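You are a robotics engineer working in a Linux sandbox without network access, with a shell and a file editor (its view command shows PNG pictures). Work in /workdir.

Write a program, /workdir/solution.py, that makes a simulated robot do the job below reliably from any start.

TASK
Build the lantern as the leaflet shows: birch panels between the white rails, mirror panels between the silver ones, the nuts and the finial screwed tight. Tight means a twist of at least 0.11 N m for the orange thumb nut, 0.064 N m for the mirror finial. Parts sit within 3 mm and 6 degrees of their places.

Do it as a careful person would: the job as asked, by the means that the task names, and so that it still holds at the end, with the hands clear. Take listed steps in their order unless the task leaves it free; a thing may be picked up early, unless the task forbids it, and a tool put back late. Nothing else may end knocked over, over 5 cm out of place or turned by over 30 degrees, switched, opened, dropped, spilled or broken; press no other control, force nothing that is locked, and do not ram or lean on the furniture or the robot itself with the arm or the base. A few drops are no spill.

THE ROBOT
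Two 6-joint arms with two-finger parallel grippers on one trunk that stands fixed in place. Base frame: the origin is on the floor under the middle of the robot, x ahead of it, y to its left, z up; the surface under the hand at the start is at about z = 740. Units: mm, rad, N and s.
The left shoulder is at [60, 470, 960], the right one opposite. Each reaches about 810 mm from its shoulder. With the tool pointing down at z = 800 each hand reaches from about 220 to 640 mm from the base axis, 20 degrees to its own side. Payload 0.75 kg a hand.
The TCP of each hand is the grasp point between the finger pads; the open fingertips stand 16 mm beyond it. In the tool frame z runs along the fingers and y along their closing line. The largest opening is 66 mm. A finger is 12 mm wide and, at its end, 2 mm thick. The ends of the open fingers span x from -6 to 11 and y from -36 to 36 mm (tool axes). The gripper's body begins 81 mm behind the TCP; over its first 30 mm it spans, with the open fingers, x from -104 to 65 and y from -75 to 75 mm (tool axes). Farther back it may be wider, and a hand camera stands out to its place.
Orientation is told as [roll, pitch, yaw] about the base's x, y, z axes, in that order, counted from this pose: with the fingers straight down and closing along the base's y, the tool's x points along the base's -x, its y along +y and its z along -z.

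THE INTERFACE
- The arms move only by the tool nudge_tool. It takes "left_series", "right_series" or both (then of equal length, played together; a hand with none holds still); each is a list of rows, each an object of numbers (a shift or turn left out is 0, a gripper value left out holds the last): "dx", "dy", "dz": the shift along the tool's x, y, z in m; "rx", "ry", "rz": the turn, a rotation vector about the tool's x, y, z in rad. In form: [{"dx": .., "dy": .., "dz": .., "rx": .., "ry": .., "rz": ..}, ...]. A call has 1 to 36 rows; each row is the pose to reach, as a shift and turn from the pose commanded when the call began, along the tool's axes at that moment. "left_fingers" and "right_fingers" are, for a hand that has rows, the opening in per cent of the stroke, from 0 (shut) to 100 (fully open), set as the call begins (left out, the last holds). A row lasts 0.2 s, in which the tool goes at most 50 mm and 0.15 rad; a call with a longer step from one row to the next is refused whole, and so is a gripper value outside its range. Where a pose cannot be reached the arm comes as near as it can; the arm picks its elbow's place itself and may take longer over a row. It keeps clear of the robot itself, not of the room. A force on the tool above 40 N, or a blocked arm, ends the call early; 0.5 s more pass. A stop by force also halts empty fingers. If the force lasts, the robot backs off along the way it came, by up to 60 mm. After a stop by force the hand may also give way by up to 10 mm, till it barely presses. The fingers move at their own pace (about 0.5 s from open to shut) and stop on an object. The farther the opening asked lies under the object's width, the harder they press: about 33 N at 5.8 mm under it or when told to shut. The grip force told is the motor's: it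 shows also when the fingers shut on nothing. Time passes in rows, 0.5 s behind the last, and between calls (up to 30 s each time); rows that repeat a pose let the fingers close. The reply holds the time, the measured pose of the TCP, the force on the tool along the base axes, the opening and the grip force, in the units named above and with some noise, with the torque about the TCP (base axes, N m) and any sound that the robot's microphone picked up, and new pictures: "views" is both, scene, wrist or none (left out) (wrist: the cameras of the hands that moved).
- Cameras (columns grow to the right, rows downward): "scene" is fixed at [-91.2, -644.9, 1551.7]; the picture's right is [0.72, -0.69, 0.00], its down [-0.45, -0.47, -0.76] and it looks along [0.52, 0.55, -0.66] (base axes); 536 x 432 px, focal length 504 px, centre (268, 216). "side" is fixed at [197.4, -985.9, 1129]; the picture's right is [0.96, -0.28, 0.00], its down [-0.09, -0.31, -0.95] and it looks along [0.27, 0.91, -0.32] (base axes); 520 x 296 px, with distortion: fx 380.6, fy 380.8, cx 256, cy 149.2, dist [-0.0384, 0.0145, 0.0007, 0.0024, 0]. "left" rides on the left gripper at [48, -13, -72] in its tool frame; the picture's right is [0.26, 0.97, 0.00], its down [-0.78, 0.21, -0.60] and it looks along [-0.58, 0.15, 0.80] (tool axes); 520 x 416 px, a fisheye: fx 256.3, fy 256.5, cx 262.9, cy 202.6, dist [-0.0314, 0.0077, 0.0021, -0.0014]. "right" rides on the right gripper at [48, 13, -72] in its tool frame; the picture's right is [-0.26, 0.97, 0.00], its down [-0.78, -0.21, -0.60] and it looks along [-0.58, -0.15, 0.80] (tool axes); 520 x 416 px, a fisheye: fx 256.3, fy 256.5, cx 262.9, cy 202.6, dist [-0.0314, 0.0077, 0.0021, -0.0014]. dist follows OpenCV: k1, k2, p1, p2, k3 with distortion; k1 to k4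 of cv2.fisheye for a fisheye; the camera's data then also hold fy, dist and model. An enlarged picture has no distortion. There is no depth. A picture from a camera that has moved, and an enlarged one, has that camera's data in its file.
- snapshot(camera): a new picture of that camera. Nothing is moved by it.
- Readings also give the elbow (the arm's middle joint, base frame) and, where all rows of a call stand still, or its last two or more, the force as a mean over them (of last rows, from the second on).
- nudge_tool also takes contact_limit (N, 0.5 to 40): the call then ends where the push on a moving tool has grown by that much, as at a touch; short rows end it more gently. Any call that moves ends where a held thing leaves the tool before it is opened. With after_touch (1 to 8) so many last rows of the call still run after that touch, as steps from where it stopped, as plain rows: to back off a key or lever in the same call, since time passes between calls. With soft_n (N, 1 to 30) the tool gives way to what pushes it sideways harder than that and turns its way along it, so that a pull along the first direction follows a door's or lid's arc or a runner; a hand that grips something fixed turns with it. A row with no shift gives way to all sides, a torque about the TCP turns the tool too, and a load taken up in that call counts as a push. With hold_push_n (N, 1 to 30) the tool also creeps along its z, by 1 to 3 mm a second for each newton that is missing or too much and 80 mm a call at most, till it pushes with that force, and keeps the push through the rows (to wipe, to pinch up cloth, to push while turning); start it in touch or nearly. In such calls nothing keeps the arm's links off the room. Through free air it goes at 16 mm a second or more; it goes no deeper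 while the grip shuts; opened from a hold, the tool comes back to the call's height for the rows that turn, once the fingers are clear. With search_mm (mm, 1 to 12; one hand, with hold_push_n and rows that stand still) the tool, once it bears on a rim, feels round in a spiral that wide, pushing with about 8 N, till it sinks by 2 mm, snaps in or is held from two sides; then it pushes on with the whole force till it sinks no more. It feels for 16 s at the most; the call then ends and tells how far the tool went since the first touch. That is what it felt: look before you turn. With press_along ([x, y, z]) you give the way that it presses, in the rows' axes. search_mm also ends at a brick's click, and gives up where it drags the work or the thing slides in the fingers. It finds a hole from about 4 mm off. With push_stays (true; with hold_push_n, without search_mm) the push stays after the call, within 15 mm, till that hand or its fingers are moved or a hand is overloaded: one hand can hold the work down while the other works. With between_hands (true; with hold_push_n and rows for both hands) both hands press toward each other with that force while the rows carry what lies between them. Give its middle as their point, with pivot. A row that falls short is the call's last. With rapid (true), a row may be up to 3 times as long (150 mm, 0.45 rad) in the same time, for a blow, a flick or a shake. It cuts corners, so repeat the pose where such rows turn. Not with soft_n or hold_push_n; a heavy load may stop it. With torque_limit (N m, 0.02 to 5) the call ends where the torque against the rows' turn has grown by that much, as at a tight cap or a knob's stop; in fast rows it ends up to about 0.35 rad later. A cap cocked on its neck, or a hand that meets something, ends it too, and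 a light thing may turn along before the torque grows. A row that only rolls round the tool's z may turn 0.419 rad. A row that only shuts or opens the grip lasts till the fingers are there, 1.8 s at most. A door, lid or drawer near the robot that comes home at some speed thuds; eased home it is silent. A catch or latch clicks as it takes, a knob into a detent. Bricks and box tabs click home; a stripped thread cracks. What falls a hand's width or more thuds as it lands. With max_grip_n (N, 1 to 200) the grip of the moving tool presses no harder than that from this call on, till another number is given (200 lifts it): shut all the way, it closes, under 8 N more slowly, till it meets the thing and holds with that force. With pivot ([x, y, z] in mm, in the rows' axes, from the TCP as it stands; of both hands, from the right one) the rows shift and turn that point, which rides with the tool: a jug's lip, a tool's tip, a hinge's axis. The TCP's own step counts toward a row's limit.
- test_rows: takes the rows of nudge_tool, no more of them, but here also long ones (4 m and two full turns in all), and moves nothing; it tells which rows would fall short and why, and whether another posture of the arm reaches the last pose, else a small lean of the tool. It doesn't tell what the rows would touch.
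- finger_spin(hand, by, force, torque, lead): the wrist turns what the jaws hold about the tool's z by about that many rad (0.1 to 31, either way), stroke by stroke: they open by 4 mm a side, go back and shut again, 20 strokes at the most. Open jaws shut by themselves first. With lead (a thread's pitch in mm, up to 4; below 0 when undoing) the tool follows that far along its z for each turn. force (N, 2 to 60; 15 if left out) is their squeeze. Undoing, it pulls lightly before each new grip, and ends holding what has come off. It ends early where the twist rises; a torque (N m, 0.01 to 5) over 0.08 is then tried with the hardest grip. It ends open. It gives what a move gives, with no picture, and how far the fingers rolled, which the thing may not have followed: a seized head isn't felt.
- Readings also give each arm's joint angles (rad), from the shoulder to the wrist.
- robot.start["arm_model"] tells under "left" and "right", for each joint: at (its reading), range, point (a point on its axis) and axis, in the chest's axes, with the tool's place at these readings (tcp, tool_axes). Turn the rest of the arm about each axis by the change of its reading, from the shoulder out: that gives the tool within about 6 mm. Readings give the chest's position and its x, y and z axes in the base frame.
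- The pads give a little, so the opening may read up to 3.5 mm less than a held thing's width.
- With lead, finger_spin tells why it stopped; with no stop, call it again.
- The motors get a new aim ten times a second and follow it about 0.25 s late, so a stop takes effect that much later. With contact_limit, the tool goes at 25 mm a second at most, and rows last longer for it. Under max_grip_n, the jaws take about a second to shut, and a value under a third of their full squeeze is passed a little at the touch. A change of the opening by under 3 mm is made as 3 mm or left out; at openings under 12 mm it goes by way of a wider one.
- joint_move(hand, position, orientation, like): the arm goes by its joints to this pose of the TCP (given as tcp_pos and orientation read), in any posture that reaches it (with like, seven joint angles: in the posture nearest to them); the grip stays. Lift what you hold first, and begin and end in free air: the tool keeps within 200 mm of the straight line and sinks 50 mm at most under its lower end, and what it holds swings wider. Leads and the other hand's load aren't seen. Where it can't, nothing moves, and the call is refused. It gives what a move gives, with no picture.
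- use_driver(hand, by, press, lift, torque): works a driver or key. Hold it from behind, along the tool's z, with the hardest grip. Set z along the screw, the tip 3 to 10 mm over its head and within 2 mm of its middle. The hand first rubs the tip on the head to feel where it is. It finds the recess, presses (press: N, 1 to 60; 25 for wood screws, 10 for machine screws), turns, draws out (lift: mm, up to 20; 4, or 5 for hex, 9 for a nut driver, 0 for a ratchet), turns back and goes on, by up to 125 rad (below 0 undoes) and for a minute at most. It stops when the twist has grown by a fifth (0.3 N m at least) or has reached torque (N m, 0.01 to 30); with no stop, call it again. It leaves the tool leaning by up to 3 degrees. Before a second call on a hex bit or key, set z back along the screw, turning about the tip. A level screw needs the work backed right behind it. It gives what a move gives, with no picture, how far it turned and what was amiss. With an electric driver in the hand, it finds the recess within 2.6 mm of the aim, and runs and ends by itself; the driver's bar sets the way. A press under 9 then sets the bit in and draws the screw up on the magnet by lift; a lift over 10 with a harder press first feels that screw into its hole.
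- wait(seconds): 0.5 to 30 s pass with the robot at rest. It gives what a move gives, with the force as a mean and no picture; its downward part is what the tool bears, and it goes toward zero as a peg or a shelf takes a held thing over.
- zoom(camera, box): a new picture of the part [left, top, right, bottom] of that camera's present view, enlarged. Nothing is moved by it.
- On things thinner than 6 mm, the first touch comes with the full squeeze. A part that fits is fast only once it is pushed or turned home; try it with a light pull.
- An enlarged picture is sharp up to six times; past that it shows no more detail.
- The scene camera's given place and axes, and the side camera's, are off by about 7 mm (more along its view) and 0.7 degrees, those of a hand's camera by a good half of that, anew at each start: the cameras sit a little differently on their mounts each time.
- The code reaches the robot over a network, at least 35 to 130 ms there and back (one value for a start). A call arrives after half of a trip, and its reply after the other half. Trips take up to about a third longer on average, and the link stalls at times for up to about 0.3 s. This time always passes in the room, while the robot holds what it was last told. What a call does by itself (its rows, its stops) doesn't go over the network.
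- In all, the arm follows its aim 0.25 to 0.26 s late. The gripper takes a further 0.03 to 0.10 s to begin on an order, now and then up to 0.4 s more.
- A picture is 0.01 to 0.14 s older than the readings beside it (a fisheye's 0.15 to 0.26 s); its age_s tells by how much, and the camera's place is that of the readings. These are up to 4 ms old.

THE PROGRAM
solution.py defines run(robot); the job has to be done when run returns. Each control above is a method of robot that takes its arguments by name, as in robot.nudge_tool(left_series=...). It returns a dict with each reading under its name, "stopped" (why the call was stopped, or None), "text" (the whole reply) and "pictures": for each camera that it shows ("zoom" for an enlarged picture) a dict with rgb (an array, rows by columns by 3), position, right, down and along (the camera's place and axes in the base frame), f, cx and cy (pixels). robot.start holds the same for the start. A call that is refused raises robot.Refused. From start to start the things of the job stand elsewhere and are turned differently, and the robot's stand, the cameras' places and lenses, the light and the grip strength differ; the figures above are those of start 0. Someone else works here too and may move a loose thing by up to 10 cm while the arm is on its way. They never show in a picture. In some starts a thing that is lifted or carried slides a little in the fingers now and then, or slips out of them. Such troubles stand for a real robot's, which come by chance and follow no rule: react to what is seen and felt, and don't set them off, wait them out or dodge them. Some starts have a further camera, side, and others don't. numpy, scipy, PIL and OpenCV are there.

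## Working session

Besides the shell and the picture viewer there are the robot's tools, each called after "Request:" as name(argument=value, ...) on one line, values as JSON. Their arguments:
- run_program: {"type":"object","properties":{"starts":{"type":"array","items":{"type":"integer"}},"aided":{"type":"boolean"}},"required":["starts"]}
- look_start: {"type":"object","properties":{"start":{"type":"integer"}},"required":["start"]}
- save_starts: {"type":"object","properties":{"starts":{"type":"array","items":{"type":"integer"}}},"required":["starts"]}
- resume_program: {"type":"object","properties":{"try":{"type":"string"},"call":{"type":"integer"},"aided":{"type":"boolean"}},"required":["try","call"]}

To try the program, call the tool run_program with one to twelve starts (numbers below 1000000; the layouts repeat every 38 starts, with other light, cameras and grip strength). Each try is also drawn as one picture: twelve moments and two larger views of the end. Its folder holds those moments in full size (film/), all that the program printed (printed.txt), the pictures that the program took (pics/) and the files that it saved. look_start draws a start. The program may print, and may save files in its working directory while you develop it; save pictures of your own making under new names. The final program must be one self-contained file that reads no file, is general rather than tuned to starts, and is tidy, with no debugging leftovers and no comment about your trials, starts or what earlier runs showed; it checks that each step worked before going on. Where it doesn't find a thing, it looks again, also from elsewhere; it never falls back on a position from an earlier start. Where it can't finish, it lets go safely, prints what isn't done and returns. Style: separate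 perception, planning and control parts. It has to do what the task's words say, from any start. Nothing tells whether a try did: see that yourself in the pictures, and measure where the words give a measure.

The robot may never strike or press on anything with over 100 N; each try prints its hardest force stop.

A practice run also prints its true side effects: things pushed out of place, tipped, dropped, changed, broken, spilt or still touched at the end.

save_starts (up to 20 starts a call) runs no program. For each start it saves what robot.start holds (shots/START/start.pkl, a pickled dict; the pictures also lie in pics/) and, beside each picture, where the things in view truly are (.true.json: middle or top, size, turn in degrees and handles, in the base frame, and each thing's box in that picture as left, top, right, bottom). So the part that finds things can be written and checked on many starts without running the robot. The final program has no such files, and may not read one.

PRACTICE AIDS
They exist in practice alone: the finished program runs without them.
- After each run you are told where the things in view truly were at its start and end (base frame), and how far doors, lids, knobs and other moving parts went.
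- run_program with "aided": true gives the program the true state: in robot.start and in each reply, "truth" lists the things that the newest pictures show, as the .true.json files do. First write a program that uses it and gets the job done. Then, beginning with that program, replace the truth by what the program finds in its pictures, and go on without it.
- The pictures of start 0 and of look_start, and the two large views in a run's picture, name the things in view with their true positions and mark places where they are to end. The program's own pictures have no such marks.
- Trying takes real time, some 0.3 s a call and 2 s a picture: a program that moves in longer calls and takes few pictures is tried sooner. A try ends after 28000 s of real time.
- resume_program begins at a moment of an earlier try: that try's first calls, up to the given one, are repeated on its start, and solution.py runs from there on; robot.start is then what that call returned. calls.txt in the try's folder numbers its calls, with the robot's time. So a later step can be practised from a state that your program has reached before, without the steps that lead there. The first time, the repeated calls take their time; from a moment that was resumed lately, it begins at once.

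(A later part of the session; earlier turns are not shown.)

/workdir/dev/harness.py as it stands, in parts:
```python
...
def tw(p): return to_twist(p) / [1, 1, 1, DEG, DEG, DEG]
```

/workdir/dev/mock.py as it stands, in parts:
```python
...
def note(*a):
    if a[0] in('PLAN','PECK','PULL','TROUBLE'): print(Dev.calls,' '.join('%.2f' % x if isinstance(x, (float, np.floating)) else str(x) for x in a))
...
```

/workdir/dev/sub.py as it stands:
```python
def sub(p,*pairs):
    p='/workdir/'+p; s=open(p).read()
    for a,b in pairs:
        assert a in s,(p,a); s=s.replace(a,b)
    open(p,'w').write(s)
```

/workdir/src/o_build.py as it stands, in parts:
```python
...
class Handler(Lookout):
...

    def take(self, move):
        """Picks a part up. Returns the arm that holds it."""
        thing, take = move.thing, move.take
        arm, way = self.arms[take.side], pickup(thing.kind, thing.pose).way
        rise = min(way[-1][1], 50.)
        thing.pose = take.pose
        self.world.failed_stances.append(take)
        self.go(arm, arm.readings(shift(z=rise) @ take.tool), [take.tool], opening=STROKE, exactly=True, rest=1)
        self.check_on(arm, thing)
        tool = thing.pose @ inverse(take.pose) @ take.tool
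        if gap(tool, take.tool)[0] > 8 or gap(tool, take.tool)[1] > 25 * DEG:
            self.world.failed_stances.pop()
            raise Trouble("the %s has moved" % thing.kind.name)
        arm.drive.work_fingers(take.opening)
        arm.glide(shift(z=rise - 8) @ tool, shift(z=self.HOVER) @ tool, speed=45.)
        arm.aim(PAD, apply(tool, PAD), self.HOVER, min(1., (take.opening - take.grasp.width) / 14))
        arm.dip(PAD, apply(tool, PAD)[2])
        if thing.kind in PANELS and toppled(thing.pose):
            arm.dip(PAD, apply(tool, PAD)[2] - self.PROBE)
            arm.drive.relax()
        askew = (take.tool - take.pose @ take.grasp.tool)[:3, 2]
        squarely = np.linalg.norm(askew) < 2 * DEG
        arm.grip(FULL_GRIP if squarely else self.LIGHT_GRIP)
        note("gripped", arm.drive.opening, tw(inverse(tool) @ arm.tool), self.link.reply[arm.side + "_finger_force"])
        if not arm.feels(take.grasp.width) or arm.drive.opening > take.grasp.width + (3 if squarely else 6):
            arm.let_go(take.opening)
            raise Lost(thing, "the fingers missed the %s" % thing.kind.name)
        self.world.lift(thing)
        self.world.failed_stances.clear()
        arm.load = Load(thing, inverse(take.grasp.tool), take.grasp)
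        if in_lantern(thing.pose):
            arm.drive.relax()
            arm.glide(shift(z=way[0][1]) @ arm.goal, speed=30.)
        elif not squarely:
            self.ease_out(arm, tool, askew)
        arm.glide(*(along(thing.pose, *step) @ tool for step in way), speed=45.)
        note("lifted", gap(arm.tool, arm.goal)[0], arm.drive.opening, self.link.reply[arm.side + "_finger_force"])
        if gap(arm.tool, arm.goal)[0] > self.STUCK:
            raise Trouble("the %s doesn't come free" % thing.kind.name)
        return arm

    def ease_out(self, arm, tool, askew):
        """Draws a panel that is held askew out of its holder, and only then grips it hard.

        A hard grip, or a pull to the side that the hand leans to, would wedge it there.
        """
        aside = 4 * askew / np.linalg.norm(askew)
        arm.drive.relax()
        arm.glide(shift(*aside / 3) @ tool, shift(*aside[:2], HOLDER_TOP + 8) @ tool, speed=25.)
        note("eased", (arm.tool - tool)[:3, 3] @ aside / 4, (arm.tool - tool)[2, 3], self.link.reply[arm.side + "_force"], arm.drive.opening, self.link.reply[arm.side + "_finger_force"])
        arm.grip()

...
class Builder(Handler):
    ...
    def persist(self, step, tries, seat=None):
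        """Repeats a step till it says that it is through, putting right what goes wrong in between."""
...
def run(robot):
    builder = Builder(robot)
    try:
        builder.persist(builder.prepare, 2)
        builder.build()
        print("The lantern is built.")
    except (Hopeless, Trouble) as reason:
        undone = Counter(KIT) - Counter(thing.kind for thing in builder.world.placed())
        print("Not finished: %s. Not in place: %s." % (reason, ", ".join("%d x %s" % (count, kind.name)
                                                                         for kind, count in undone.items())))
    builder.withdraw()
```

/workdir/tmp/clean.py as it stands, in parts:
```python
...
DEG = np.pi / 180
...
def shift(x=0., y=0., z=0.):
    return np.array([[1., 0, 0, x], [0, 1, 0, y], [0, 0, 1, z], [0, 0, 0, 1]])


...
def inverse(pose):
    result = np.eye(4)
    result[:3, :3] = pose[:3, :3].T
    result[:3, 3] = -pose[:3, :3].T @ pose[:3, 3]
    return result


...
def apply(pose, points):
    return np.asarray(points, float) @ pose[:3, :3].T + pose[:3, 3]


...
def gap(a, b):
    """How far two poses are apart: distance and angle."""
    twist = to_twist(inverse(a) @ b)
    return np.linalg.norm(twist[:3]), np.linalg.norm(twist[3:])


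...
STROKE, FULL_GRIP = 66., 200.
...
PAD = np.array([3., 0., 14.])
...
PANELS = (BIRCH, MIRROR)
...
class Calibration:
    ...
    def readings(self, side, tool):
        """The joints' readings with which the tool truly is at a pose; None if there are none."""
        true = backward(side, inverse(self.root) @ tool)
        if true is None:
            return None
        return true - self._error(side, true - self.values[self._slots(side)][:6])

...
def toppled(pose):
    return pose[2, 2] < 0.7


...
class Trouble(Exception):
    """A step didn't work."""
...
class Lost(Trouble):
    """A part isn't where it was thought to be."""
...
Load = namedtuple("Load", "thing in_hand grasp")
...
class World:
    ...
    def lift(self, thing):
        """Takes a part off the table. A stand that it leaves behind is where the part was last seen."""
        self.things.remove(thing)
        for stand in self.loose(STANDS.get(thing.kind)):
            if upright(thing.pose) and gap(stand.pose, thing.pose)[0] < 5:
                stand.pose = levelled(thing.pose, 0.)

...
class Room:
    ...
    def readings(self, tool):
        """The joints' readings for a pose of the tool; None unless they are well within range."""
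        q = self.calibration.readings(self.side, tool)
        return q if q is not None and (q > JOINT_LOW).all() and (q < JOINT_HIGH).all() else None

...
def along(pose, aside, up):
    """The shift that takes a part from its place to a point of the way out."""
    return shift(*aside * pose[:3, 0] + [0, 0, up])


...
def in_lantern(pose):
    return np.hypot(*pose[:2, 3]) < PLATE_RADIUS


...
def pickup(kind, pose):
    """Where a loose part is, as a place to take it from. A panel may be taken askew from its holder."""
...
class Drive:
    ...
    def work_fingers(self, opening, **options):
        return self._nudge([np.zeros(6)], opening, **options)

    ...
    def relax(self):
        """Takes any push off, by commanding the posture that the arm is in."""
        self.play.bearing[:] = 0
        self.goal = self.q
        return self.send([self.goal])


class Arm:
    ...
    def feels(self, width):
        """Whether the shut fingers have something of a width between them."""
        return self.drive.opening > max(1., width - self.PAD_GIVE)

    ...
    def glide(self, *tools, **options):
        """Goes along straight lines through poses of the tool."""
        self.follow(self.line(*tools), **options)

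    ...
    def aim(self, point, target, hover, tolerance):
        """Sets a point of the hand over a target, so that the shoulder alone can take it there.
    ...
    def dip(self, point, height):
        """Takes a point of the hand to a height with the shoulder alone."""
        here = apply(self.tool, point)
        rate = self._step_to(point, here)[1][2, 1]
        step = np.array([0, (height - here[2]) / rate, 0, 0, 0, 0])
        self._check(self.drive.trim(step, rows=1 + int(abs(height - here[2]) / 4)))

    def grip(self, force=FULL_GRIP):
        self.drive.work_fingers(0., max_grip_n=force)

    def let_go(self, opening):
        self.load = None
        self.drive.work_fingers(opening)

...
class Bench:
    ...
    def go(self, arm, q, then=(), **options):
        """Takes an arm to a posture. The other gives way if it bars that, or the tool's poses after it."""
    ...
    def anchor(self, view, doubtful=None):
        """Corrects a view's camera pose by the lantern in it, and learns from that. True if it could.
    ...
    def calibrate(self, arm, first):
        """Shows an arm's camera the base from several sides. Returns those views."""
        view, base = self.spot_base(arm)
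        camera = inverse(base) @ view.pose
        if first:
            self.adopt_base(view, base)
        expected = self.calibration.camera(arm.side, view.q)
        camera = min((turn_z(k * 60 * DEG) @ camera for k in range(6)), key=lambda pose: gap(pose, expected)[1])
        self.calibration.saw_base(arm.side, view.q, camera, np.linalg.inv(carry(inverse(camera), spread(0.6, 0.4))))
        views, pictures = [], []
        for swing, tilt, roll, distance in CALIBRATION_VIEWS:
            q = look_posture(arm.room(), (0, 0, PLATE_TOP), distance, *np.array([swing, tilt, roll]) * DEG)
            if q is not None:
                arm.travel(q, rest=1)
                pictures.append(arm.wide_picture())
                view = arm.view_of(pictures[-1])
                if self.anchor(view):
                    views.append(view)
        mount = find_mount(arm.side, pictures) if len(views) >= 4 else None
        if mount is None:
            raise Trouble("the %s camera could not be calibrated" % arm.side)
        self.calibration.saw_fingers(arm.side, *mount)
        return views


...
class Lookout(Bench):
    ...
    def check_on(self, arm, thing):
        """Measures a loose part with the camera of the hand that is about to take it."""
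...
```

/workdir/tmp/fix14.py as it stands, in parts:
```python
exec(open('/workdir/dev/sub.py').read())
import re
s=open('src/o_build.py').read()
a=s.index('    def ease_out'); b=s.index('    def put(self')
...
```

```bash
cd /workdir; for f in runs/02[0-6]_*/log.txt; do awk '$3=="anchor" && !seen[$4]++ {printf "%s ", $5}' $f; done | tr ' ' '\n' | sort -n | head -5 | tr '\n' ' '; cat > tmp/fix15.py <<'E'
exec(open('/workdir/dev/sub.py').read())
sub('src/m_start.py',
('''                if self.anchor(view):
                    views.append(view)
        mount''','''                if self.anchor(view):
                    views.append(view)
                elif not views:
                    break
        mount'''))
s=open('src/o_build.py').read()
a=s.index('    def take(self'); b=s.index('    def ease_out')
s=s[:a]+'''    def take(self, move):
        """Picks a part up. Returns the arm that holds it."""
        thing, take = move.thing, move.take
        arm, way = self.arms[take.side], pickup(thing.kind, thing.pose).way
        tool = self.reach(arm, thing, take, min(way[-1][1], 50.))
        askew = (take.tool - take.pose @ take.grasp.tool)[:3, 2]
        squarely = np.linalg.norm(askew) < 2 * DEG
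        arm.grip(FULL_GRIP if squarely else self.LIGHT_GRIP)
        note("gripped", arm.drive.opening, tw(inverse(tool) @ arm.tool), self.link.reply[arm.side + "_finger_force"])
        if not arm.feels(take.grasp.width) or arm.drive.opening > take.grasp.width + (3 if squarely else 6):
            arm.let_go(take.opening)
            raise Lost(thing, "the fingers missed the %s" % thing.kind.name)
        self.world.lift(thing)
        self.world.failed_stances.clear()
        arm.load = Load(thing, inverse(take.grasp.tool), take.grasp)
        if in_lantern(thing.pose):
            arm.drive.relax()
            arm.glide(shift(z=way[0][1]) @ arm.goal, speed=30.)
        elif not squarely:
            self.ease_out(arm, tool, askew)
        arm.glide(*(along(thing.pose, *step) @ tool for step in way), speed=45.)
        note("lifted", gap(arm.tool, arm.goal)[0], arm.drive.opening, self.link.reply[arm.side + "_finger_force"])
        if gap(arm.tool, arm.goal)[0] > self.STUCK:
            raise Trouble("the %s doesn't come free" % thing.kind.name)
        return arm

    def reach(self, arm, thing, take, rise):
        """Measures a part from a height over it and sets the open fingers round it. Returns the tool's pose there."""
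        thing.pose = take.pose
        self.world.failed_stances.append(take)
        self.go(arm, arm.readings(shift(z=rise) @ take.tool), [take.tool], opening=STROKE, exactly=True, rest=1)
        self.check_on(arm, thing)
        tool = thing.pose @ inverse(take.pose) @ take.tool
        if gap(tool, take.tool)[0] > 8 or gap(tool, take.tool)[1] > 25 * DEG:
            self.world.failed_stances.pop()
            raise Trouble("the %s has moved" % thing.kind.name)
        arm.drive.work_fingers(take.opening)
        arm.glide(shift(z=rise - 8) @ tool, shift(z=self.HOVER) @ tool, speed=45.)
        arm.aim(PAD, apply(tool, PAD), self.HOVER, min(1., (take.opening - take.grasp.width) / 14))
        arm.dip(PAD, apply(tool, PAD)[2])
        if thing.kind in PANELS and toppled(thing.pose):
            arm.dip(PAD, apply(tool, PAD)[2] - self.PROBE)
            arm.drive.relax()
        return tool

'''+s[b:]
open('src/o_build.py','w').write(s)
sub('src/o_build.py',('builder.persist(builder.prepare, 2)','builder.persist(builder.prepare, 4)'))
E
python3 tmp/fix15.py; python3 dev/strip.py; OMP_NUM_THREADS=1 timeout 300 python3 dev/mock.py runs/023_start233/cp0413.pkl | grep -v PULL | tail -32; head -40 tmp/clean.py; grep -n "open(\|pickle\|import " tmp/clean.py; grep -n -i "start \|run \|trial\|debug\|todo" tmp/clean.py | grep -v "self.todo\|start = \|start, \|\.start" | head -20
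```

```text
0.17 0.47 0.64 0.66 0.69 unused []
undefined []
unused imports []
2836 lines; long:
17 PECK mirror panel (0, 0) [0.02 0.14 0.51] [ 0.61 -0.09 -0.  ]
21 PECK mirror panel (0, 0) [0.02 0.14 0.51] [ 0.61 -0.09 -0.  ]
25 PECK mirror panel (-1.5, 0) [0.24 1.63 0.5 ] [ 0.75 -0.11 -0.  ]
29 PECK mirror panel (1.3, 0) [-0.17 -1.15  0.51] [ 0.49 -0.07 -0.  ]
33 PECK mirror panel (-0.7, 1.3) [1.4  0.68 0.5 ] [ 0.67 -0.1   0.11]
37 PECK mirror panel (-0.7, -1.3) [-1.18  1.    0.5 ] [ 0.67 -0.1  -0.12]
41 PECK mirror panel (0.7, 1.3) [ 1.22 -0.71  0.51] [ 0.54 -0.08  0.12]
45 PECK mirror panel (0.7, -1.3) [-1.36 -0.4   0.51] [ 0.54 -0.08 -0.11]
Setback: the mirror panel doesn't go into its place.
47 TROUBLE the mirror panel doesn't go into its place
56 PECK mirror panel (0, 0) [ 0.28  1.88 -5.47] [ 1.14 -0.17 -0.  ]
62 PLAN mirror panel left 8.36 20.00 False [-28.2   48.84  15.8 ] 0.00 0.00 75.00
79 PECK mirror panel (0, 0) [ 0.37  1.97 -5.49] [-0.76 -0.89  0.  ]
85 PLAN mirror panel right 3.83 40.00 True [-28.2  -48.84  15.8 ] 0.00 0.00 82.00
101 PECK mirror panel (0, 0) [-1.75  0.47 -5.51] [1.03 0.28 0.  ]
107 PLAN mirror panel left 3.55 30.00 True [-28.2   48.84  15.8 ] 0.00 0.00 82.00
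124 PECK mirror panel (0, 0) [ 0.27  2.   -5.49] [-0.74 -0.96  0.  ]
130 PLAN frame right 1.61 40.00 True [  0.    0.  110.6] 0.00 0.00 7.86
144 PECK frame (0, 0) [-0.8   0.21 -5.51] [-1.13 -0.32  0.  ]
150 PLAN nut right 6.37 45.00 True [ -0.   -65.13 119.1 ] 60.00 10.00 8.72
164 PECK nut (0, 0) [-0.08  0.03  0.27] [ 0.25  0.6  -0.  ]
243 PLAN nut right 6.77 10.00 False [-130.71   84.26    0.  ] 0.00 0.00 7.30
260 PLAN nut left 2.42 20.00 True [ 56.4   32.56 119.1 ] 120.00 50.00 7.94
274 PECK nut (0, 0) [ 0.03  0.21 -0.53] [ 0.13  0.86 -0.  ]
320 PLAN nut right 2.91 30.00 True [-56.4   32.56 119.1 ] 120.00 60.00 8.40
336 PECK nut (0, 0) [-0.18  0.04 -0.36] [ 0.02  0.83 -0.  ]
381 PLAN roof right 1.97 40.00 True [  0.    0.  113.6] 0.00 0.00 36.66
393 PECK roof (0, 0) [-0.87  0.19 -5.51] [-0.86  0.79  0.  ]
399 PLAN finial right 6.66 10.00 False [-164.06   16.13    0.  ] 0.00 0.00 9.00
416 PLAN finial left 3.57 40.00 True [  0.    0.  153.4] 90.00 30.00 9.66
430 PECK finial (0, 0) [ 0.03  0.09 -0.2 ] [ 0.39  0.75 -0.  ]
done 487
"""Builds the lantern with two soft arms and their hand cameras.

The file has five parts: geometry, models (of the robot and of the kit),
perception, planning and control; the job itself is at the end.
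Units are mm, rad, N and s. A pose is a 4 x 4 matrix; a twist is a shift and a
rotation vector in a pose's own axes.
"""
import copy
import itertools
from collections import Counter, namedtuple

import cv2
import numpy as np
from scipy.ndimage import gaussian_filter1d, maximum_filter
from scipy.spatial import ConvexHull

DEG = np.pi / 180


# ======================================================================
# Geometry
# ======================================================================

def shift(x=0., y=0., z=0.):
    return np.array([[1., 0, 0, x], [0, 1, 0, y], [0, 0, 1, z], [0, 0, 0, 1]])


def turn_x(angle):
    c, s = np.cos(angle), np.sin(angle)
    return np.array([[1., 0, 0, 0], [0, c, -s, 0], [0, s, c, 0], [0, 0, 0, 1]])


def turn_y(angle):
    c, s = np.cos(angle), np.sin(angle)
    return np.array([[c, 0, s, 0], [0, 1., 0, 0], [-s, 0, c, 0], [0, 0, 0, 1]])


def turn_z(angle):
    c, s = np.cos(angle), np.sin(angle)
    return np.array([[c, -s, 0, 0], [s, c, 0, 0], [0, 0, 1., 0], [0, 0, 0, 1]])
8:import copy
9:import itertools
10:from collections import Counter, namedtuple
12:import cv2
13:import numpy as np
14:from scipy.ndimage import gaussian_filter1d, maximum_filter
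15:from scipy.spatial import ConvexHull
90:    return start @ from_twist(to_twist(inverse(start) @ end) * share)
113:    angles = start + np.arange(count) * 2 * np.pi / count
309:    places = start + np.outer((np.arange(count) + 0.7) / (count + 0.4), end - start)
1254:    first, and none may run into another or into the known solids.
1692:        for thing, start in starts.items() if put else ():
2168:    TEST, SURPLUS, OVERRUN = 30, 60, 540
```

```bash
cd /workdir; cp -r src src_v7; python3 dev/strip.py solution.py; cp solution.py final_v7.py; python3 -c "
import ast;ast.parse(open('solution.py').read());import importlib.util as u;s=u.spec_from_file_location('s','solution.py');m=u.module_from_spec(s);s.loader.exec_module(m);print(m.run)"; df -h /workdir | tail -1; free -g | head -2
```

```text
unused []
undefined []
unused imports []
2836 lines; long:
<function run at 0x7f77118767a0>
/dev/vda        252G   14G   68G  17% /
               total        used        free      shared  buff/cache   available
Mem:               3           0           3           0           0           3
```

Request:
run_program(starts=[246,28,29,30,31,32,33,34,35,36,37])

```text
start 246: the program ran to its end; ended at 1929 s after 1093 calls; force stops 0; side effects: none; picture: runs/027_start246/film.png
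truly, at the start (base frame, mm): battery candle middle [386.0, -187.0, 787.0], turned -62.0 degrees; silver post middle [415.0, 135.0, 797.0], turned -90.0 degrees; birch panel middle [570.0, 145.0, 797.0], turned -90.0 degrees; silver post middle [415.0, 215.0, 797.0], turned -90.0 degrees; mirror panel middle [655.0, 185.0, 797.0], turned -90.0 degrees; silver post middle [415.0, 295.0, 797.0], turned -90.0 degrees; birch panel middle [570.0, 235.0, 797.0], turned -90.0 degrees; silver post middle [475.0, 175.0, 797.0], turned -90.0 degrees; mirror panel middle [655.0, 275.0, 797.0], turned -90.0 degrees; silver post middle [475.0, 255.0, 797.0], turned -90.0 degrees; birch panel middle [570.0, 325.0, 797.0], turned -90.0 degrees; silver post middle [475.0, 335.0, 797.0], turned -90.0 degrees; mirror panel middle [655.0, 365.0, 797.0], turned -90.0 degrees; top frame middle [605.0, -336.0, 754.0], turned -90.0 degrees; lantern roof middle [589.0, -166.0, 774.0], turned -179.0 degrees; orange thumb nut middle [415.0, -255.0, 760.0], turned -90.0 degrees
truly, at the end (base frame, mm): battery candle middle [541.0, -15.0, 803.0], turned 116.0 degrees; silver post middle [596.0, -49.0, 813.0], turned -127.0 degrees; birch panel middle [510.0, -62.0, 813.0], turned -32.0 degrees; silver post middle [539.0, -80.0, 813.0], turned 102.0 degrees; mirror panel middle [484.0, -13.0, 813.0], turned -91.0 degrees; silver post middle [598.0, 16.0, 813.0], turned 116.0 degrees; birch panel middle [513.0, 34.0, 813.0], turned 28.0 degrees; silver post middle [543.0, 50.0, 813.0], turned -72.0 degrees; mirror panel middle [566.0, -65.0, 813.0], turned -151.0 degrees; silver post middle [486.0, 19.0, 813.0], turned -62.0 degrees; birch panel middle [597.0, -18.0, 813.0], turned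 -92.0 degrees; silver post middle [484.0, -46.0, 813.0], turned 38.0 degrees; mirror panel middle [569.0, 34.0, 813.0], turned -32.0 degrees; top frame middle [542.0, -14.0, 865.0], turned 28.0 degrees; lantern roof middle [541.0, -14.0, 887.0], turned 147.0 degrees; orange thumb nut middle [484.0, -46.0, 880.0], turned -139.0 degrees
Setback: the roof isn't where it was.
The lantern is built.

start 28: the program ran to its end; ended at 1633 s after 1013 calls; force stops 0; side effects: none; picture: runs/027_start28/film.png
truly, at the start (base frame, mm): battery candle middle [372.0, 24.0, 787.0], turned 160.0 degrees; silver post middle [365.0, 185.0, 797.0], turned -90.0 degrees; birch panel middle [520.0, 195.0, 797.0], turned -90.0 degrees; silver post middle [365.0, 265.0, 797.0], turned -90.0 degrees; mirror panel middle [605.0, 235.0, 797.0], turned -90.0 degrees; silver post middle [365.0, 345.0, 797.0], turned -90.0 degrees; birch panel middle [520.0, 285.0, 797.0], turned -90.0 degrees; silver post middle [425.0, 225.0, 797.0], turned -90.0 degrees; mirror panel middle [605.0, 325.0, 797.0], turned -90.0 degrees; silver post middle [425.0, 305.0, 797.0], turned -90.0 degrees; birch panel middle [520.0, 375.0, 797.0], turned -90.0 degrees; silver post middle [425.0, 385.0, 797.0], turned -90.0 degrees; mirror panel middle [605.0, 415.0, 797.0], turned -90.0 degrees; top frame middle [555.0, -286.0, 754.0], turned -90.0 degrees; lantern roof middle [550.0, -130.0, 774.0], turned -90.0 degrees; orange thumb nut middle [347.0, -199.0, 760.0], turned 108.0 degrees
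truly, at the end (base frame, mm): battery candle middle [491.0, 36.0, 803.0], turned 153.0 degrees; silver post middle [493.0, -29.0, 813.0], turned 125.0 degrees; birch panel middle [461.0, 83.0, 813.0], turned 32.0 degrees; silver post middle [548.0, 5.0, 813.0], turned 129.0 degrees; mirror panel middle [434.0, 35.0, 813.0], turned -88.0 degrees; silver post middle [436.0, 1.0, 813.0], turned -177.0 degrees; birch panel middle [547.0, 38.0, 813.0], turned 92.0 degrees; silver post middle [489.0, 100.0, 813.0], turned -134.0 degrees; mirror panel middle [518.0, 85.0, 813.0], turned -28.0 degrees; silver post middle [546.0, 70.0, 813.0], turned 93.0 degrees; birch panel middle [464.0, -14.0, 813.0], turned 152.0 degrees; silver post middle [434.0, 66.0, 813.0], turned -111.0 degrees; mirror panel middle [522.0, -12.0, 813.0], turned -148.0 degrees; top frame middle [492.0, 37.0, 865.0], turned 32.0 degrees; lantern roof middle [540.0, 72.0, 894.0], turned -16.0 degrees; orange thumb nut middle [489.0, 100.0, 880.0], turned 57.0 degrees
Setback: the finial slipped out of the fingers.
Setback: no way to bring the finial to its place.
Setback: no way to bring the finial to its place.
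Setback: no way to bring the finial to its place.
Setback: no way to bring the finial to its place.
Setback: no way to bring the finial to its place.
Setback: no way to bring the finial to its place.
Setback: no way to bring the finial to its place.
Setback: no way to bring the finial to its place.
Not finished: no way to bring the finial to its place. Not in place: 1 x finial.

start 29: the program ran to its end; ended at 1580 s after 1000 calls; force stops 0; side effects: none; picture: runs/027_start29/film.png
truly, at the start (base frame, mm): battery candle middle [306.0, 12.0, 787.0], turned 101.0 degrees; silver post middle [315.0, 85.0, 797.0], turned -90.0 degrees; birch panel middle [470.0, 95.0, 797.0], turned -90.0 degrees; silver post middle [315.0, 165.0, 797.0], turned -90.0 degrees; mirror panel middle [555.0, 135.0, 797.0], turned -90.0 degrees; silver post middle [315.0, 245.0, 797.0], turned -90.0 degrees; birch panel middle [470.0, 185.0, 797.0], turned -90.0 degrees; silver post middle [375.0, 125.0, 797.0], turned -90.0 degrees; mirror panel middle [555.0, 225.0, 797.0], turned -90.0 degrees; silver post middle [375.0, 205.0, 797.0], turned -90.0 degrees; birch panel middle [470.0, 275.0, 797.0], turned -90.0 degrees; silver post middle [375.0, 285.0, 797.0], turned -90.0 degrees; mirror panel middle [555.0, 315.0, 797.0], turned -90.0 degrees; top frame middle [475.0, -503.0, 754.0], turned -170.0 degrees; lantern roof middle [428.0, -234.0, 774.0], turned 135.0 degrees; orange thumb nut middle [315.0, -305.0, 760.0], turned -90.0 degrees
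truly, at the end (base frame, mm): battery candle middle [440.0, -65.0, 803.0], turned 38.0 degrees; silver post middle [497.0, -33.0, 813.0], turned -100.0 degrees; birch panel middle [411.0, -16.0, 813.0], turned 29.0 degrees; silver post middle [439.0, -129.0, 813.0], turned -93.0 degrees; mirror panel middle [469.0, -17.0, 813.0], turned -31.0 degrees; silver post middle [383.0, -96.0, 813.0], turned 108.0 degrees; birch panel middle [412.0, -114.0, 813.0], turned -31.0 degrees; silver post middle [496.0, -98.0, 813.0], turned -129.0 degrees; mirror panel middle [466.0, -115.0, 813.0], turned -151.0 degrees; silver post middle [442.0, 0.0, 813.0], turned -83.0 degrees; birch panel middle [496.0, -68.0, 813.0], turned -91.0 degrees; silver post middle [384.0, -31.0, 813.0], turned -162.0 degrees; mirror panel middle [384.0, -65.0, 813.0], turned -91.0 degrees; top frame middle [439.0, -64.0, 865.0], turned 148.0 degrees; lantern roof middle [440.0, -64.0, 887.0], turned 147.0 degrees; orange thumb nut middle [496.0, -98.0, 880.0], turned 150.0 degrees
The lantern is built.

start 30: the program ran to its end; ended at 1689 s after 951 calls; force stops 0; side effects: none; picture: runs/027_start30/film.png
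truly, at the start (base frame, mm): battery candle middle [318.0, 71.0, 787.0], turned -162.0 degrees; silver post middle [315.0, 185.0, 797.0], turned -90.0 degrees; birch panel middle [470.0, 195.0, 797.0], turned -90.0 degrees; silver post middle [315.0, 265.0, 797.0], turned -90.0 degrees; mirror panel middle [555.0, 235.0, 797.0], turned -90.0 degrees; silver post middle [315.0, 345.0, 797.0], turned -90.0 degrees; birch panel middle [470.0, 285.0, 797.0], turned -90.0 degrees; silver post middle [375.0, 225.0, 797.0], turned -90.0 degrees; mirror panel middle [555.0, 325.0, 797.0], turned -90.0 degrees; silver post middle [375.0, 305.0, 797.0], turned -90.0 degrees; birch panel middle [470.0, 375.0, 797.0], turned -90.0 degrees; silver post middle [375.0, 385.0, 797.0], turned -90.0 degrees; mirror panel middle [555.0, 415.0, 797.0], turned -90.0 degrees; top frame middle [461.0, -385.0, 754.0], turned -70.0 degrees; lantern roof middle [525.0, -191.0, 774.0], turned 58.0 degrees; orange thumb nut middle [315.0, -205.0, 760.0], turned -90.0 degrees
truly, at the end (base frame, mm): battery candle middle [441.0, 36.0, 803.0], turned -168.0 degrees; silver post middle [495.0, 1.0, 813.0], turned 96.0 degrees; birch panel middle [497.0, 34.0, 813.0], turned -92.0 degrees; silver post middle [438.0, -29.0, 813.0], turned -52.0 degrees; mirror panel middle [468.0, 85.0, 813.0], turned -32.0 degrees; silver post middle [383.0, 5.0, 813.0], turned -109.0 degrees; birch panel middle [414.0, 85.0, 813.0], turned 27.0 degrees; silver post middle [498.0, 66.0, 813.0], turned -145.0 degrees; mirror panel middle [468.0, -13.0, 813.0], turned -152.0 degrees; silver post middle [443.0, 101.0, 813.0], turned -100.0 degrees; birch panel middle [409.0, -12.0, 813.0], turned -32.0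 degrees; silver post middle [385.0, 70.0, 813.0], turned -119.0 degrees; mirror panel middle [384.0, 39.0, 813.0], turned -92.0 degrees; top frame middle [440.0, 35.0, 865.0], turned -92.0 degrees; lantern roof middle [440.0, 36.0, 887.0], turned 146.0 degrees; orange thumb nut middle [443.0, 101.0, 880.0], turned 63.0 degrees
The lantern is built.

start 31: the program ran to its end; ended at 1698 s after 946 calls; force stops 0; side effects: none; picture: runs/027_start31/film.png
truly, at the start (base frame, mm): battery candle middle [339.0, 60.0, 787.0], turned 80.0 degrees; silver post middle [365.0, 235.0, 797.0], turned -90.0 degrees; birch panel middle [520.0, 245.0, 797.0], turned -90.0 degrees; silver post middle [365.0, 315.0, 797.0], turned -90.0 degrees; mirror panel middle [605.0, 285.0, 797.0], turned -90.0 degrees; silver post middle [365.0, 395.0, 797.0], turned -90.0 degrees; birch panel middle [520.0, 335.0, 797.0], turned -90.0 degrees; silver post middle [425.0, 275.0, 797.0], turned -90.0 degrees; mirror panel middle [605.0, 375.0, 797.0], turned -90.0 degrees; silver post middle [425.0, 355.0, 797.0], turned -90.0 degrees; birch panel middle [520.0, 425.0, 797.0], turned -90.0 degrees; silver post middle [425.0, 435.0, 797.0], turned -90.0 degrees; mirror panel middle [605.0, 465.0, 797.0], turned -90.0 degrees; top frame middle [499.0, -346.0, 754.0], turned 69.0 degrees; lantern roof middle [528.0, -59.0, 774.0], turned -2.0 degrees; orange thumb nut middle [345.0, -150.0, 760.0], turned -104.0 degrees
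truly, at the end (base frame, mm): battery candle middle [490.0, 86.0, 803.0], turned 75.0 degrees; silver post middle [489.0, 21.0, 813.0], turned -52.0 degrees; birch panel middle [546.0, 86.0, 813.0], turned -90.0 degrees; silver post middle [491.0, 151.0, 813.0], turned -98.0 degrees; mirror panel middle [434.0, 86.0, 813.0], turned -90.0 degrees; silver post middle [434.0, 54.0, 813.0], turned -66.0 degrees; birch panel middle [462.0, 134.0, 813.0], turned 30.0 degrees; silver post middle [547.0, 117.0, 813.0], turned -54.0 degrees; mirror panel middle [519.0, 133.0, 813.0], turned -31.0 degrees; silver post middle [546.0, 53.0, 813.0], turned 47.0 degrees; birch panel middle [462.0, 36.0, 813.0], turned -31.0 degrees; silver post middle [434.0, 118.0, 813.0], turned -146.0 degrees; mirror panel middle [520.0, 38.0, 813.0], turned -150.0 degrees; top frame middle [491.0, 87.0, 865.0], turned 30.0 degrees; lantern roof middle [491.0, 86.0, 887.0], turned -32.0 degrees; orange thumb nut middle [546.0, 53.0, 880.0], turned -98.0 degrees
Setback: the nut isn't where it was.
The lantern is built.

start 32: the program ran to its end; ended at 1562 s after 907 calls; force stops 0; side effects: none; picture: runs/027_start32/film.png
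truly, at the start (base frame, mm): battery candle middle [363.0, -149.0, 787.0], turned 71.0 degrees; silver post middle [365.0, 135.0, 797.0], turned -90.0 degrees; birch panel middle [520.0, 145.0, 797.0], turned -90.0 degrees; silver post middle [365.0, 215.0, 797.0], turned -90.0 degrees; mirror panel middle [605.0, 185.0, 797.0], turned -90.0 degrees; silver post middle [365.0, 295.0, 797.0], turned -90.0 degrees; birch panel middle [520.0, 235.0, 797.0], turned -90.0 degrees; silver post middle [425.0, 175.0, 797.0], turned -90.0 degrees; mirror panel middle [605.0, 275.0, 797.0], turned -90.0 degrees; silver post middle [425.0, 255.0, 797.0], turned -90.0 degrees; birch panel middle [520.0, 325.0, 797.0], turned -90.0 degrees; silver post middle [425.0, 335.0, 797.0], turned -90.0 degrees; mirror panel middle [605.0, 365.0, 797.0], turned -90.0 degrees; top frame middle [555.0, -336.0, 754.0], turned -90.0 degrees; lantern roof middle [550.0, -180.0, 774.0], turned -90.0 degrees; orange thumb nut middle [360.0, -266.0, 760.0], turned 1.0 degrees
truly, at the end (base frame, mm): battery candle middle [490.0, -15.0, 803.0], turned -29.0 degrees; silver post middle [545.0, -49.0, 813.0], turned -84.0 degrees; birch panel middle [463.0, 35.0, 813.0], turned 28.0 degrees; silver post middle [436.0, 21.0, 813.0], turned -157.0 degrees; mirror panel middle [434.0, -11.0, 813.0], turned -92.0 degrees; silver post middle [434.0, -45.0, 813.0], turned 100.0 degrees; birch panel middle [462.0, -63.0, 813.0], turned -32.0 degrees; silver post middle [494.0, 51.0, 813.0], turned -133.0 degrees; mirror panel middle [520.0, 33.0, 813.0], turned -32.0 degrees; silver post middle [488.0, -79.0, 813.0], turned 128.0 degrees; birch panel middle [547.0, -18.0, 813.0], turned -92.0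 degrees; silver post middle [548.0, 16.0, 813.0], turned 127.0 degrees; mirror panel middle [517.0, -64.0, 813.0], turned -152.0 degrees; top frame middle [491.0, -15.0, 865.0], turned -92.0 degrees; lantern roof middle [491.0, -14.0, 887.0], turned -94.0 degrees; orange thumb nut middle [493.0, 51.0, 880.0], turned -133.0 degrees
The lantern is built.

start 33: the program ran to its end; ended at 1552 s after 895 calls; force stops 0; side effects: none; picture: runs/027_start33/film.png
truly, at the start (base frame, mm): battery candle middle [345.0, 23.0, 787.0], turned 88.0 degrees; silver post middle [365.0, 135.0, 797.0], turned -90.0 degrees; birch panel middle [520.0, 145.0, 797.0], turned -90.0 degrees; silver post middle [365.0, 215.0, 797.0], turned -90.0 degrees; mirror panel middle [605.0, 185.0, 797.0], turned -90.0 degrees; silver post middle [365.0, 295.0, 797.0], turned -90.0 degrees; birch panel middle [520.0, 235.0, 797.0], turned -90.0 degrees; silver post middle [425.0, 175.0, 797.0], turned -90.0 degrees; mirror panel middle [605.0, 275.0, 797.0], turned -90.0 degrees; silver post middle [425.0, 255.0, 797.0], turned -90.0 degrees; birch panel middle [520.0, 325.0, 797.0], turned -90.0 degrees; silver post middle [425.0, 335.0, 797.0], turned -90.0 degrees; mirror panel middle [605.0, 365.0, 797.0], turned -90.0 degrees; top frame middle [555.0, -336.0, 754.0], turned -90.0 degrees; lantern roof middle [550.0, -180.0, 774.0], turned -90.0 degrees; orange thumb nut middle [373.0, -259.0, 760.0], turned -70.0 degrees
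truly, at the end (base frame, mm): battery candle middle [490.0, -15.0, 803.0], turned 38.0 degrees; silver post middle [545.0, -49.0, 813.0], turned -129.0 degrees; birch panel middle [461.0, 33.0, 813.0], turned 28.0 degrees; silver post middle [547.0, 16.0, 813.0], turned 80.0 degrees; mirror panel middle [434.0, -15.0, 813.0], turned -92.0 degrees; silver post middle [432.0, -46.0, 813.0], turned 7.0 degrees; birch panel middle [459.0, -62.0, 813.0], turned -32.0 degrees; silver post middle [492.0, 50.0, 813.0], turned -74.0 degrees; mirror panel middle [518.0, 34.0, 813.0], turned -32.0 degrees; silver post middle [434.0, 20.0, 813.0], turned -84.0 degrees; birch panel middle [546.0, -18.0, 813.0], turned -92.0 degrees; silver post middle [487.0, -80.0, 813.0], turned 105.0 degrees; mirror panel middle [515.0, -66.0, 813.0], turned -152.0 degrees; top frame middle [489.0, -16.0, 865.0], turned -92.0 degrees; lantern roof middle [490.0, -14.0, 887.0], turned -94.0 degrees; orange thumb nut middle [545.0, -49.0, 880.0], turned 134.0 degrees
The lantern is built.

start 34: the program ran to its end; ended at 1849 s after 1053 calls; force stops 0; side effects: none; picture: runs/027_start34/film.png
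truly, at the start (base frame, mm): battery candle middle [416.0, -80.0, 787.0], turned 114.0 degrees; silver post middle [415.0, 85.0, 797.0], turned -90.0 degrees; birch panel middle [570.0, 95.0, 797.0], turned -90.0 degrees; silver post middle [415.0, 165.0, 797.0], turned -90.0 degrees; mirror panel middle [655.0, 135.0, 797.0], turned -90.0 degrees; silver post middle [415.0, 245.0, 797.0], turned -90.0 degrees; birch panel middle [570.0, 185.0, 797.0], turned -90.0 degrees; silver post middle [475.0, 125.0, 797.0], turned -90.0 degrees; mirror panel middle [655.0, 225.0, 797.0], turned -90.0 degrees; silver post middle [475.0, 205.0, 797.0], turned -90.0 degrees; birch panel middle [570.0, 275.0, 797.0], turned -90.0 degrees; silver post middle [475.0, 285.0, 797.0], turned -90.0 degrees; mirror panel middle [655.0, 315.0, 797.0], turned -90.0 degrees; top frame middle [555.0, -501.0, 754.0], turned -69.0 degrees; lantern roof middle [579.0, -223.0, 774.0], turned 103.0 degrees; orange thumb nut middle [415.0, -305.0, 760.0], turned -90.0 degrees
truly, at the end (base frame, mm): battery candle middle [540.0, -65.0, 803.0], turned 78.0 degrees; silver post middle [598.0, -34.0, 813.0], turned -144.0 degrees; birch panel middle [597.0, -68.0, 813.0], turned -92.0 degrees; silver post middle [538.0, -129.0, 813.0], turned -50.0 degrees; mirror panel middle [484.0, -63.0, 813.0], turned -92.0 degrees; silver post middle [544.0, 1.0, 813.0], turned 125.0 degrees; birch panel middle [512.0, -113.0, 813.0], turned -33.0 degrees; silver post middle [595.0, -99.0, 813.0], turned -107.0 degrees; mirror panel middle [568.0, -114.0, 813.0], turned -152.0 degrees; silver post middle [483.0, -94.0, 813.0], turned 157.0 degrees; birch panel middle [513.0, -16.0, 813.0], turned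 28.0 degrees; silver post middle [486.0, -29.0, 813.0], turned 95.0 degrees; mirror panel middle [572.0, -18.0, 813.0], turned -32.0 degrees; top frame middle [542.0, -64.0, 865.0], turned 28.0 degrees; lantern roof middle [541.0, -64.0, 887.0], turned 86.0 degrees; orange thumb nut middle [543.0, 0.0, 880.0], turned 126.0 degrees
Setback: the post doesn't go down to its seat.
The lantern is built.

start 35: the program ran to its end; ended at 1694 s after 981 calls; force stops 0; side effects: none; picture: runs/027_start35/film.png
truly, at the start (base frame, mm): battery candle middle [423.0, -152.0, 787.0], turned -169.0 degrees; silver post middle [365.0, 185.0, 797.0], turned -90.0 degrees; birch panel middle [520.0, 195.0, 797.0], turned -90.0 degrees; silver post middle [365.0, 265.0, 797.0], turned -90.0 degrees; mirror panel middle [605.0, 235.0, 797.0], turned -90.0 degrees; silver post middle [365.0, 345.0, 797.0], turned -90.0 degrees; birch panel middle [520.0, 285.0, 797.0], turned -90.0 degrees; silver post middle [425.0, 225.0, 797.0], turned -90.0 degrees; mirror panel middle [605.0, 325.0, 797.0], turned -90.0 degrees; silver post middle [425.0, 305.0, 797.0], turned -90.0 degrees; birch panel middle [520.0, 375.0, 797.0], turned -90.0 degrees; silver post middle [425.0, 385.0, 797.0], turned -90.0 degrees; mirror panel middle [605.0, 415.0, 797.0], turned -90.0 degrees; top frame middle [498.0, -370.0, 754.0], turned -71.0 degrees; lantern roof middle [566.0, -147.0, 774.0], turned -134.0 degrees; orange thumb nut middle [365.0, -205.0, 760.0], turned -90.0 degrees
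truly, at the end (base frame, mm): battery candle middle [491.0, 35.0, 803.0], turned 132.0 degrees; silver post middle [494.0, 100.0, 813.0], turned -133.0 degrees; birch panel middle [465.0, 85.0, 813.0], turned 28.0 degrees; silver post middle [488.0, -30.0, 813.0], turned 127.0 degrees; mirror panel middle [434.0, 39.0, 813.0], turned -92.0 degrees; silver post middle [433.0, 5.0, 813.0], turned -175.0 degrees; birch panel middle [547.0, 32.0, 813.0], turned 88.0 degrees; silver post middle [548.0, 65.0, 813.0], turned -144.0 degrees; mirror panel middle [521.0, 83.0, 813.0], turned -32.0 degrees; silver post middle [546.0, 1.0, 813.0], turned 94.0 degrees; birch panel middle [460.0, -12.0, 813.0], turned 148.0 degrees; silver post middle [436.0, 70.0, 813.0], turned -115.0 degrees; mirror panel middle [518.0, -14.0, 813.0], turned 28.0 degrees; top frame middle [490.0, 36.0, 865.0], turned 148.0 degrees; lantern roof middle [491.0, 36.0, 887.0], turned -94.0 degrees; orange thumb nut middle [493.0, 100.0, 880.0], turned -11.0 degrees
The lantern is built.

start 36: the program ran to its end; ended at 1707 s after 924 calls; force stops 0; side effects: none; picture: runs/027_start36/film.png
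truly, at the start (base frame, mm): battery candle middle [372.0, -6.0, 787.0], turned 129.0 degrees; silver post middle [365.0, 135.0, 797.0], turned -90.0 degrees; birch panel middle [520.0, 145.0, 797.0], turned -90.0 degrees; silver post middle [365.0, 215.0, 797.0], turned -90.0 degrees; mirror panel middle [605.0, 185.0, 797.0], turned -90.0 degrees; silver post middle [365.0, 295.0, 797.0], turned -90.0 degrees; birch panel middle [520.0, 235.0, 797.0], turned -90.0 degrees; silver post middle [425.0, 175.0, 797.0], turned -90.0 degrees; mirror panel middle [605.0, 275.0, 797.0], turned -90.0 degrees; silver post middle [425.0, 255.0, 797.0], turned -90.0 degrees; birch panel middle [520.0, 325.0, 797.0], turned -90.0 degrees; silver post middle [425.0, 335.0, 797.0], turned -90.0 degrees; mirror panel middle [605.0, 365.0, 797.0], turned -90.0 degrees; top frame middle [520.0, -436.0, 754.0], turned -147.0 degrees; lantern roof middle [550.0, -180.0, 774.0], turned -90.0 degrees; orange thumb nut middle [365.0, -255.0, 760.0], turned -90.0 degrees
truly, at the end (base frame, mm): battery candle middle [490.0, -15.0, 803.0], turned 92.0 degrees; silver post middle [545.0, -49.0, 813.0], turned -114.0 degrees; birch panel middle [462.0, 34.0, 813.0], turned 28.0 degrees; silver post middle [487.0, -80.0, 813.0], turned 83.0 degrees; mirror panel middle [434.0, -14.0, 813.0], turned -92.0 degrees; silver post middle [433.0, -46.0, 813.0], turned 22.0 degrees; birch panel middle [459.0, -62.0, 813.0], turned -32.0 degrees; silver post middle [492.0, 50.0, 813.0], turned -96.0 degrees; mirror panel middle [516.0, -65.0, 813.0], turned -152.0 degrees; silver post middle [547.0, 16.0, 813.0], turned 66.0 degrees; birch panel middle [546.0, -19.0, 813.0], turned -92.0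 degrees; silver post middle [435.0, 19.0, 813.0], turned -81.0 degrees; mirror panel middle [518.0, 34.0, 813.0], turned -32.0 degrees; top frame middle [489.0, -14.0, 865.0], turned 148.0 degrees; lantern roof middle [490.0, -14.0, 887.0], turned -94.0 degrees; orange thumb nut middle [492.0, 50.0, 880.0], turned 169.0 degrees
Setback: the nut isn't where it was.
The lantern is built.

start 37: the program ran to its end; ended at 1597 s after 949 calls; force stops 0; side effects: none; picture: runs/027_start37/film.png
truly, at the start (base frame, mm): battery candle middle [433.0, -221.0, 787.0], turned 9.0 degrees; silver post middle [365.0, 285.0, 797.0], turned -90.0 degrees; birch panel middle [520.0, 295.0, 797.0], turned -90.0 degrees; silver post middle [365.0, 365.0, 797.0], turned -90.0 degrees; mirror panel middle [605.0, 335.0, 797.0], turned -90.0 degrees; silver post middle [365.0, 445.0, 797.0], turned -90.0 degrees; birch panel middle [520.0, 385.0, 797.0], turned -90.0 degrees; silver post middle [425.0, 325.0, 797.0], turned -90.0 degrees; mirror panel middle [605.0, 425.0, 797.0], turned -90.0 degrees; silver post middle [425.0, 405.0, 797.0], turned -90.0 degrees; birch panel middle [520.0, 475.0, 797.0], turned -90.0 degrees; silver post middle [425.0, 485.0, 797.0], turned -90.0 degrees; mirror panel middle [605.0, 515.0, 797.0], turned -90.0 degrees; top frame middle [568.0, -202.0, 754.0], turned 80.0 degrees; lantern roof middle [513.0, -25.0, 774.0], turned 156.0 degrees; orange thumb nut middle [380.0, -121.0, 760.0], turned -50.0 degrees
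truly, at the end (base frame, mm): battery candle middle [494.0, 134.0, 803.0], turned 31.0 degrees; silver post middle [494.0, 199.0, 813.0], turned -97.0 degrees; birch panel middle [550.0, 134.0, 813.0], turned -90.0 degrees; silver post middle [550.0, 101.0, 813.0], turned 25.0 degrees; mirror panel middle [521.0, 85.0, 813.0], turned 30.0 degrees; silver post middle [437.0, 102.0, 813.0], turned -130.0 degrees; birch panel middle [467.0, 184.0, 813.0], turned 29.0 degrees; silver post middle [493.0, 69.0, 813.0], turned -52.0 degrees; mirror panel middle [522.0, 182.0, 813.0], turned -30.0 degrees; silver post middle [437.0, 167.0, 813.0], turned -116.0 degrees; birch panel middle [464.0, 86.0, 813.0], turned -30.0 degrees; silver post middle [550.0, 166.0, 813.0], turned -135.0 degrees; mirror panel middle [437.0, 136.0, 813.0], turned 90.0 degrees; top frame middle [493.0, 135.0, 865.0], turned 150.0 degrees; lantern roof middle [494.0, 134.0, 887.0], turned 88.0 degrees; orange thumb nut middle [550.0, 101.0, 880.0], turned -32.0 degrees
Setback: the fingers missed the frame.
The lantern is built.
```

```bash
cd /workdir; ls runs/027_start29/film runs/027_start29 | head -40; ls runs/027_start29/pics | tail -6; cat mont.py; python3 -c "
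from PIL import Image
import glob
for f in sorted(glob.glob('runs/027_start29/film/*'))[-3:]: print(f, Image.open(f).size)"
```

```text
runs/027_start29:
calls.txt
film
film.png
pics
printed.txt
solution.py

runs/027_start29/film:
00_0s.png
01_54s.png
02_95s.png
03_176s.png
04_272s.png
05_379s.png
06_580s.png
07_754s.png
08_930s.png
09_1149s.png
10_1342s.png
11_1580s.png
977_zoom.json
977_zoom.png
988_zoom.json
988_zoom.png
989_zoom.json
989_zoom.png
import sys
from PIL import Image
def mont(files,out,cols=2,scale=1.0):
    ims=[Image.open(f).convert('RGB') if isinstance(f,str) else f for f in files]
    ims=[i.resize((int(i.width*scale),int(i.height*scale)),Image.LANCZOS) for i in ims]
    w=max(i.width for i in ims);h=max(i.height for i in ims)
    rows=(len(ims)+cols-1)//cols
    M=Image.new('RGB',(w*cols,h*rows))
    for k,i in enumerate(ims): M.paste(i,((k%cols)*w,(k//cols)*h))
    M.save(out)
if __name__=='__main__':
    mont(sys.argv[4:],sys.argv[1],int(sys.argv[2]),float(sys.argv[3]))
runs/027_start29/film/09_1149s.png (640, 400)
runs/027_start29/film/10_1342s.png (640, 400)
runs/027_start29/film/11_1580s.png (640, 400)
```

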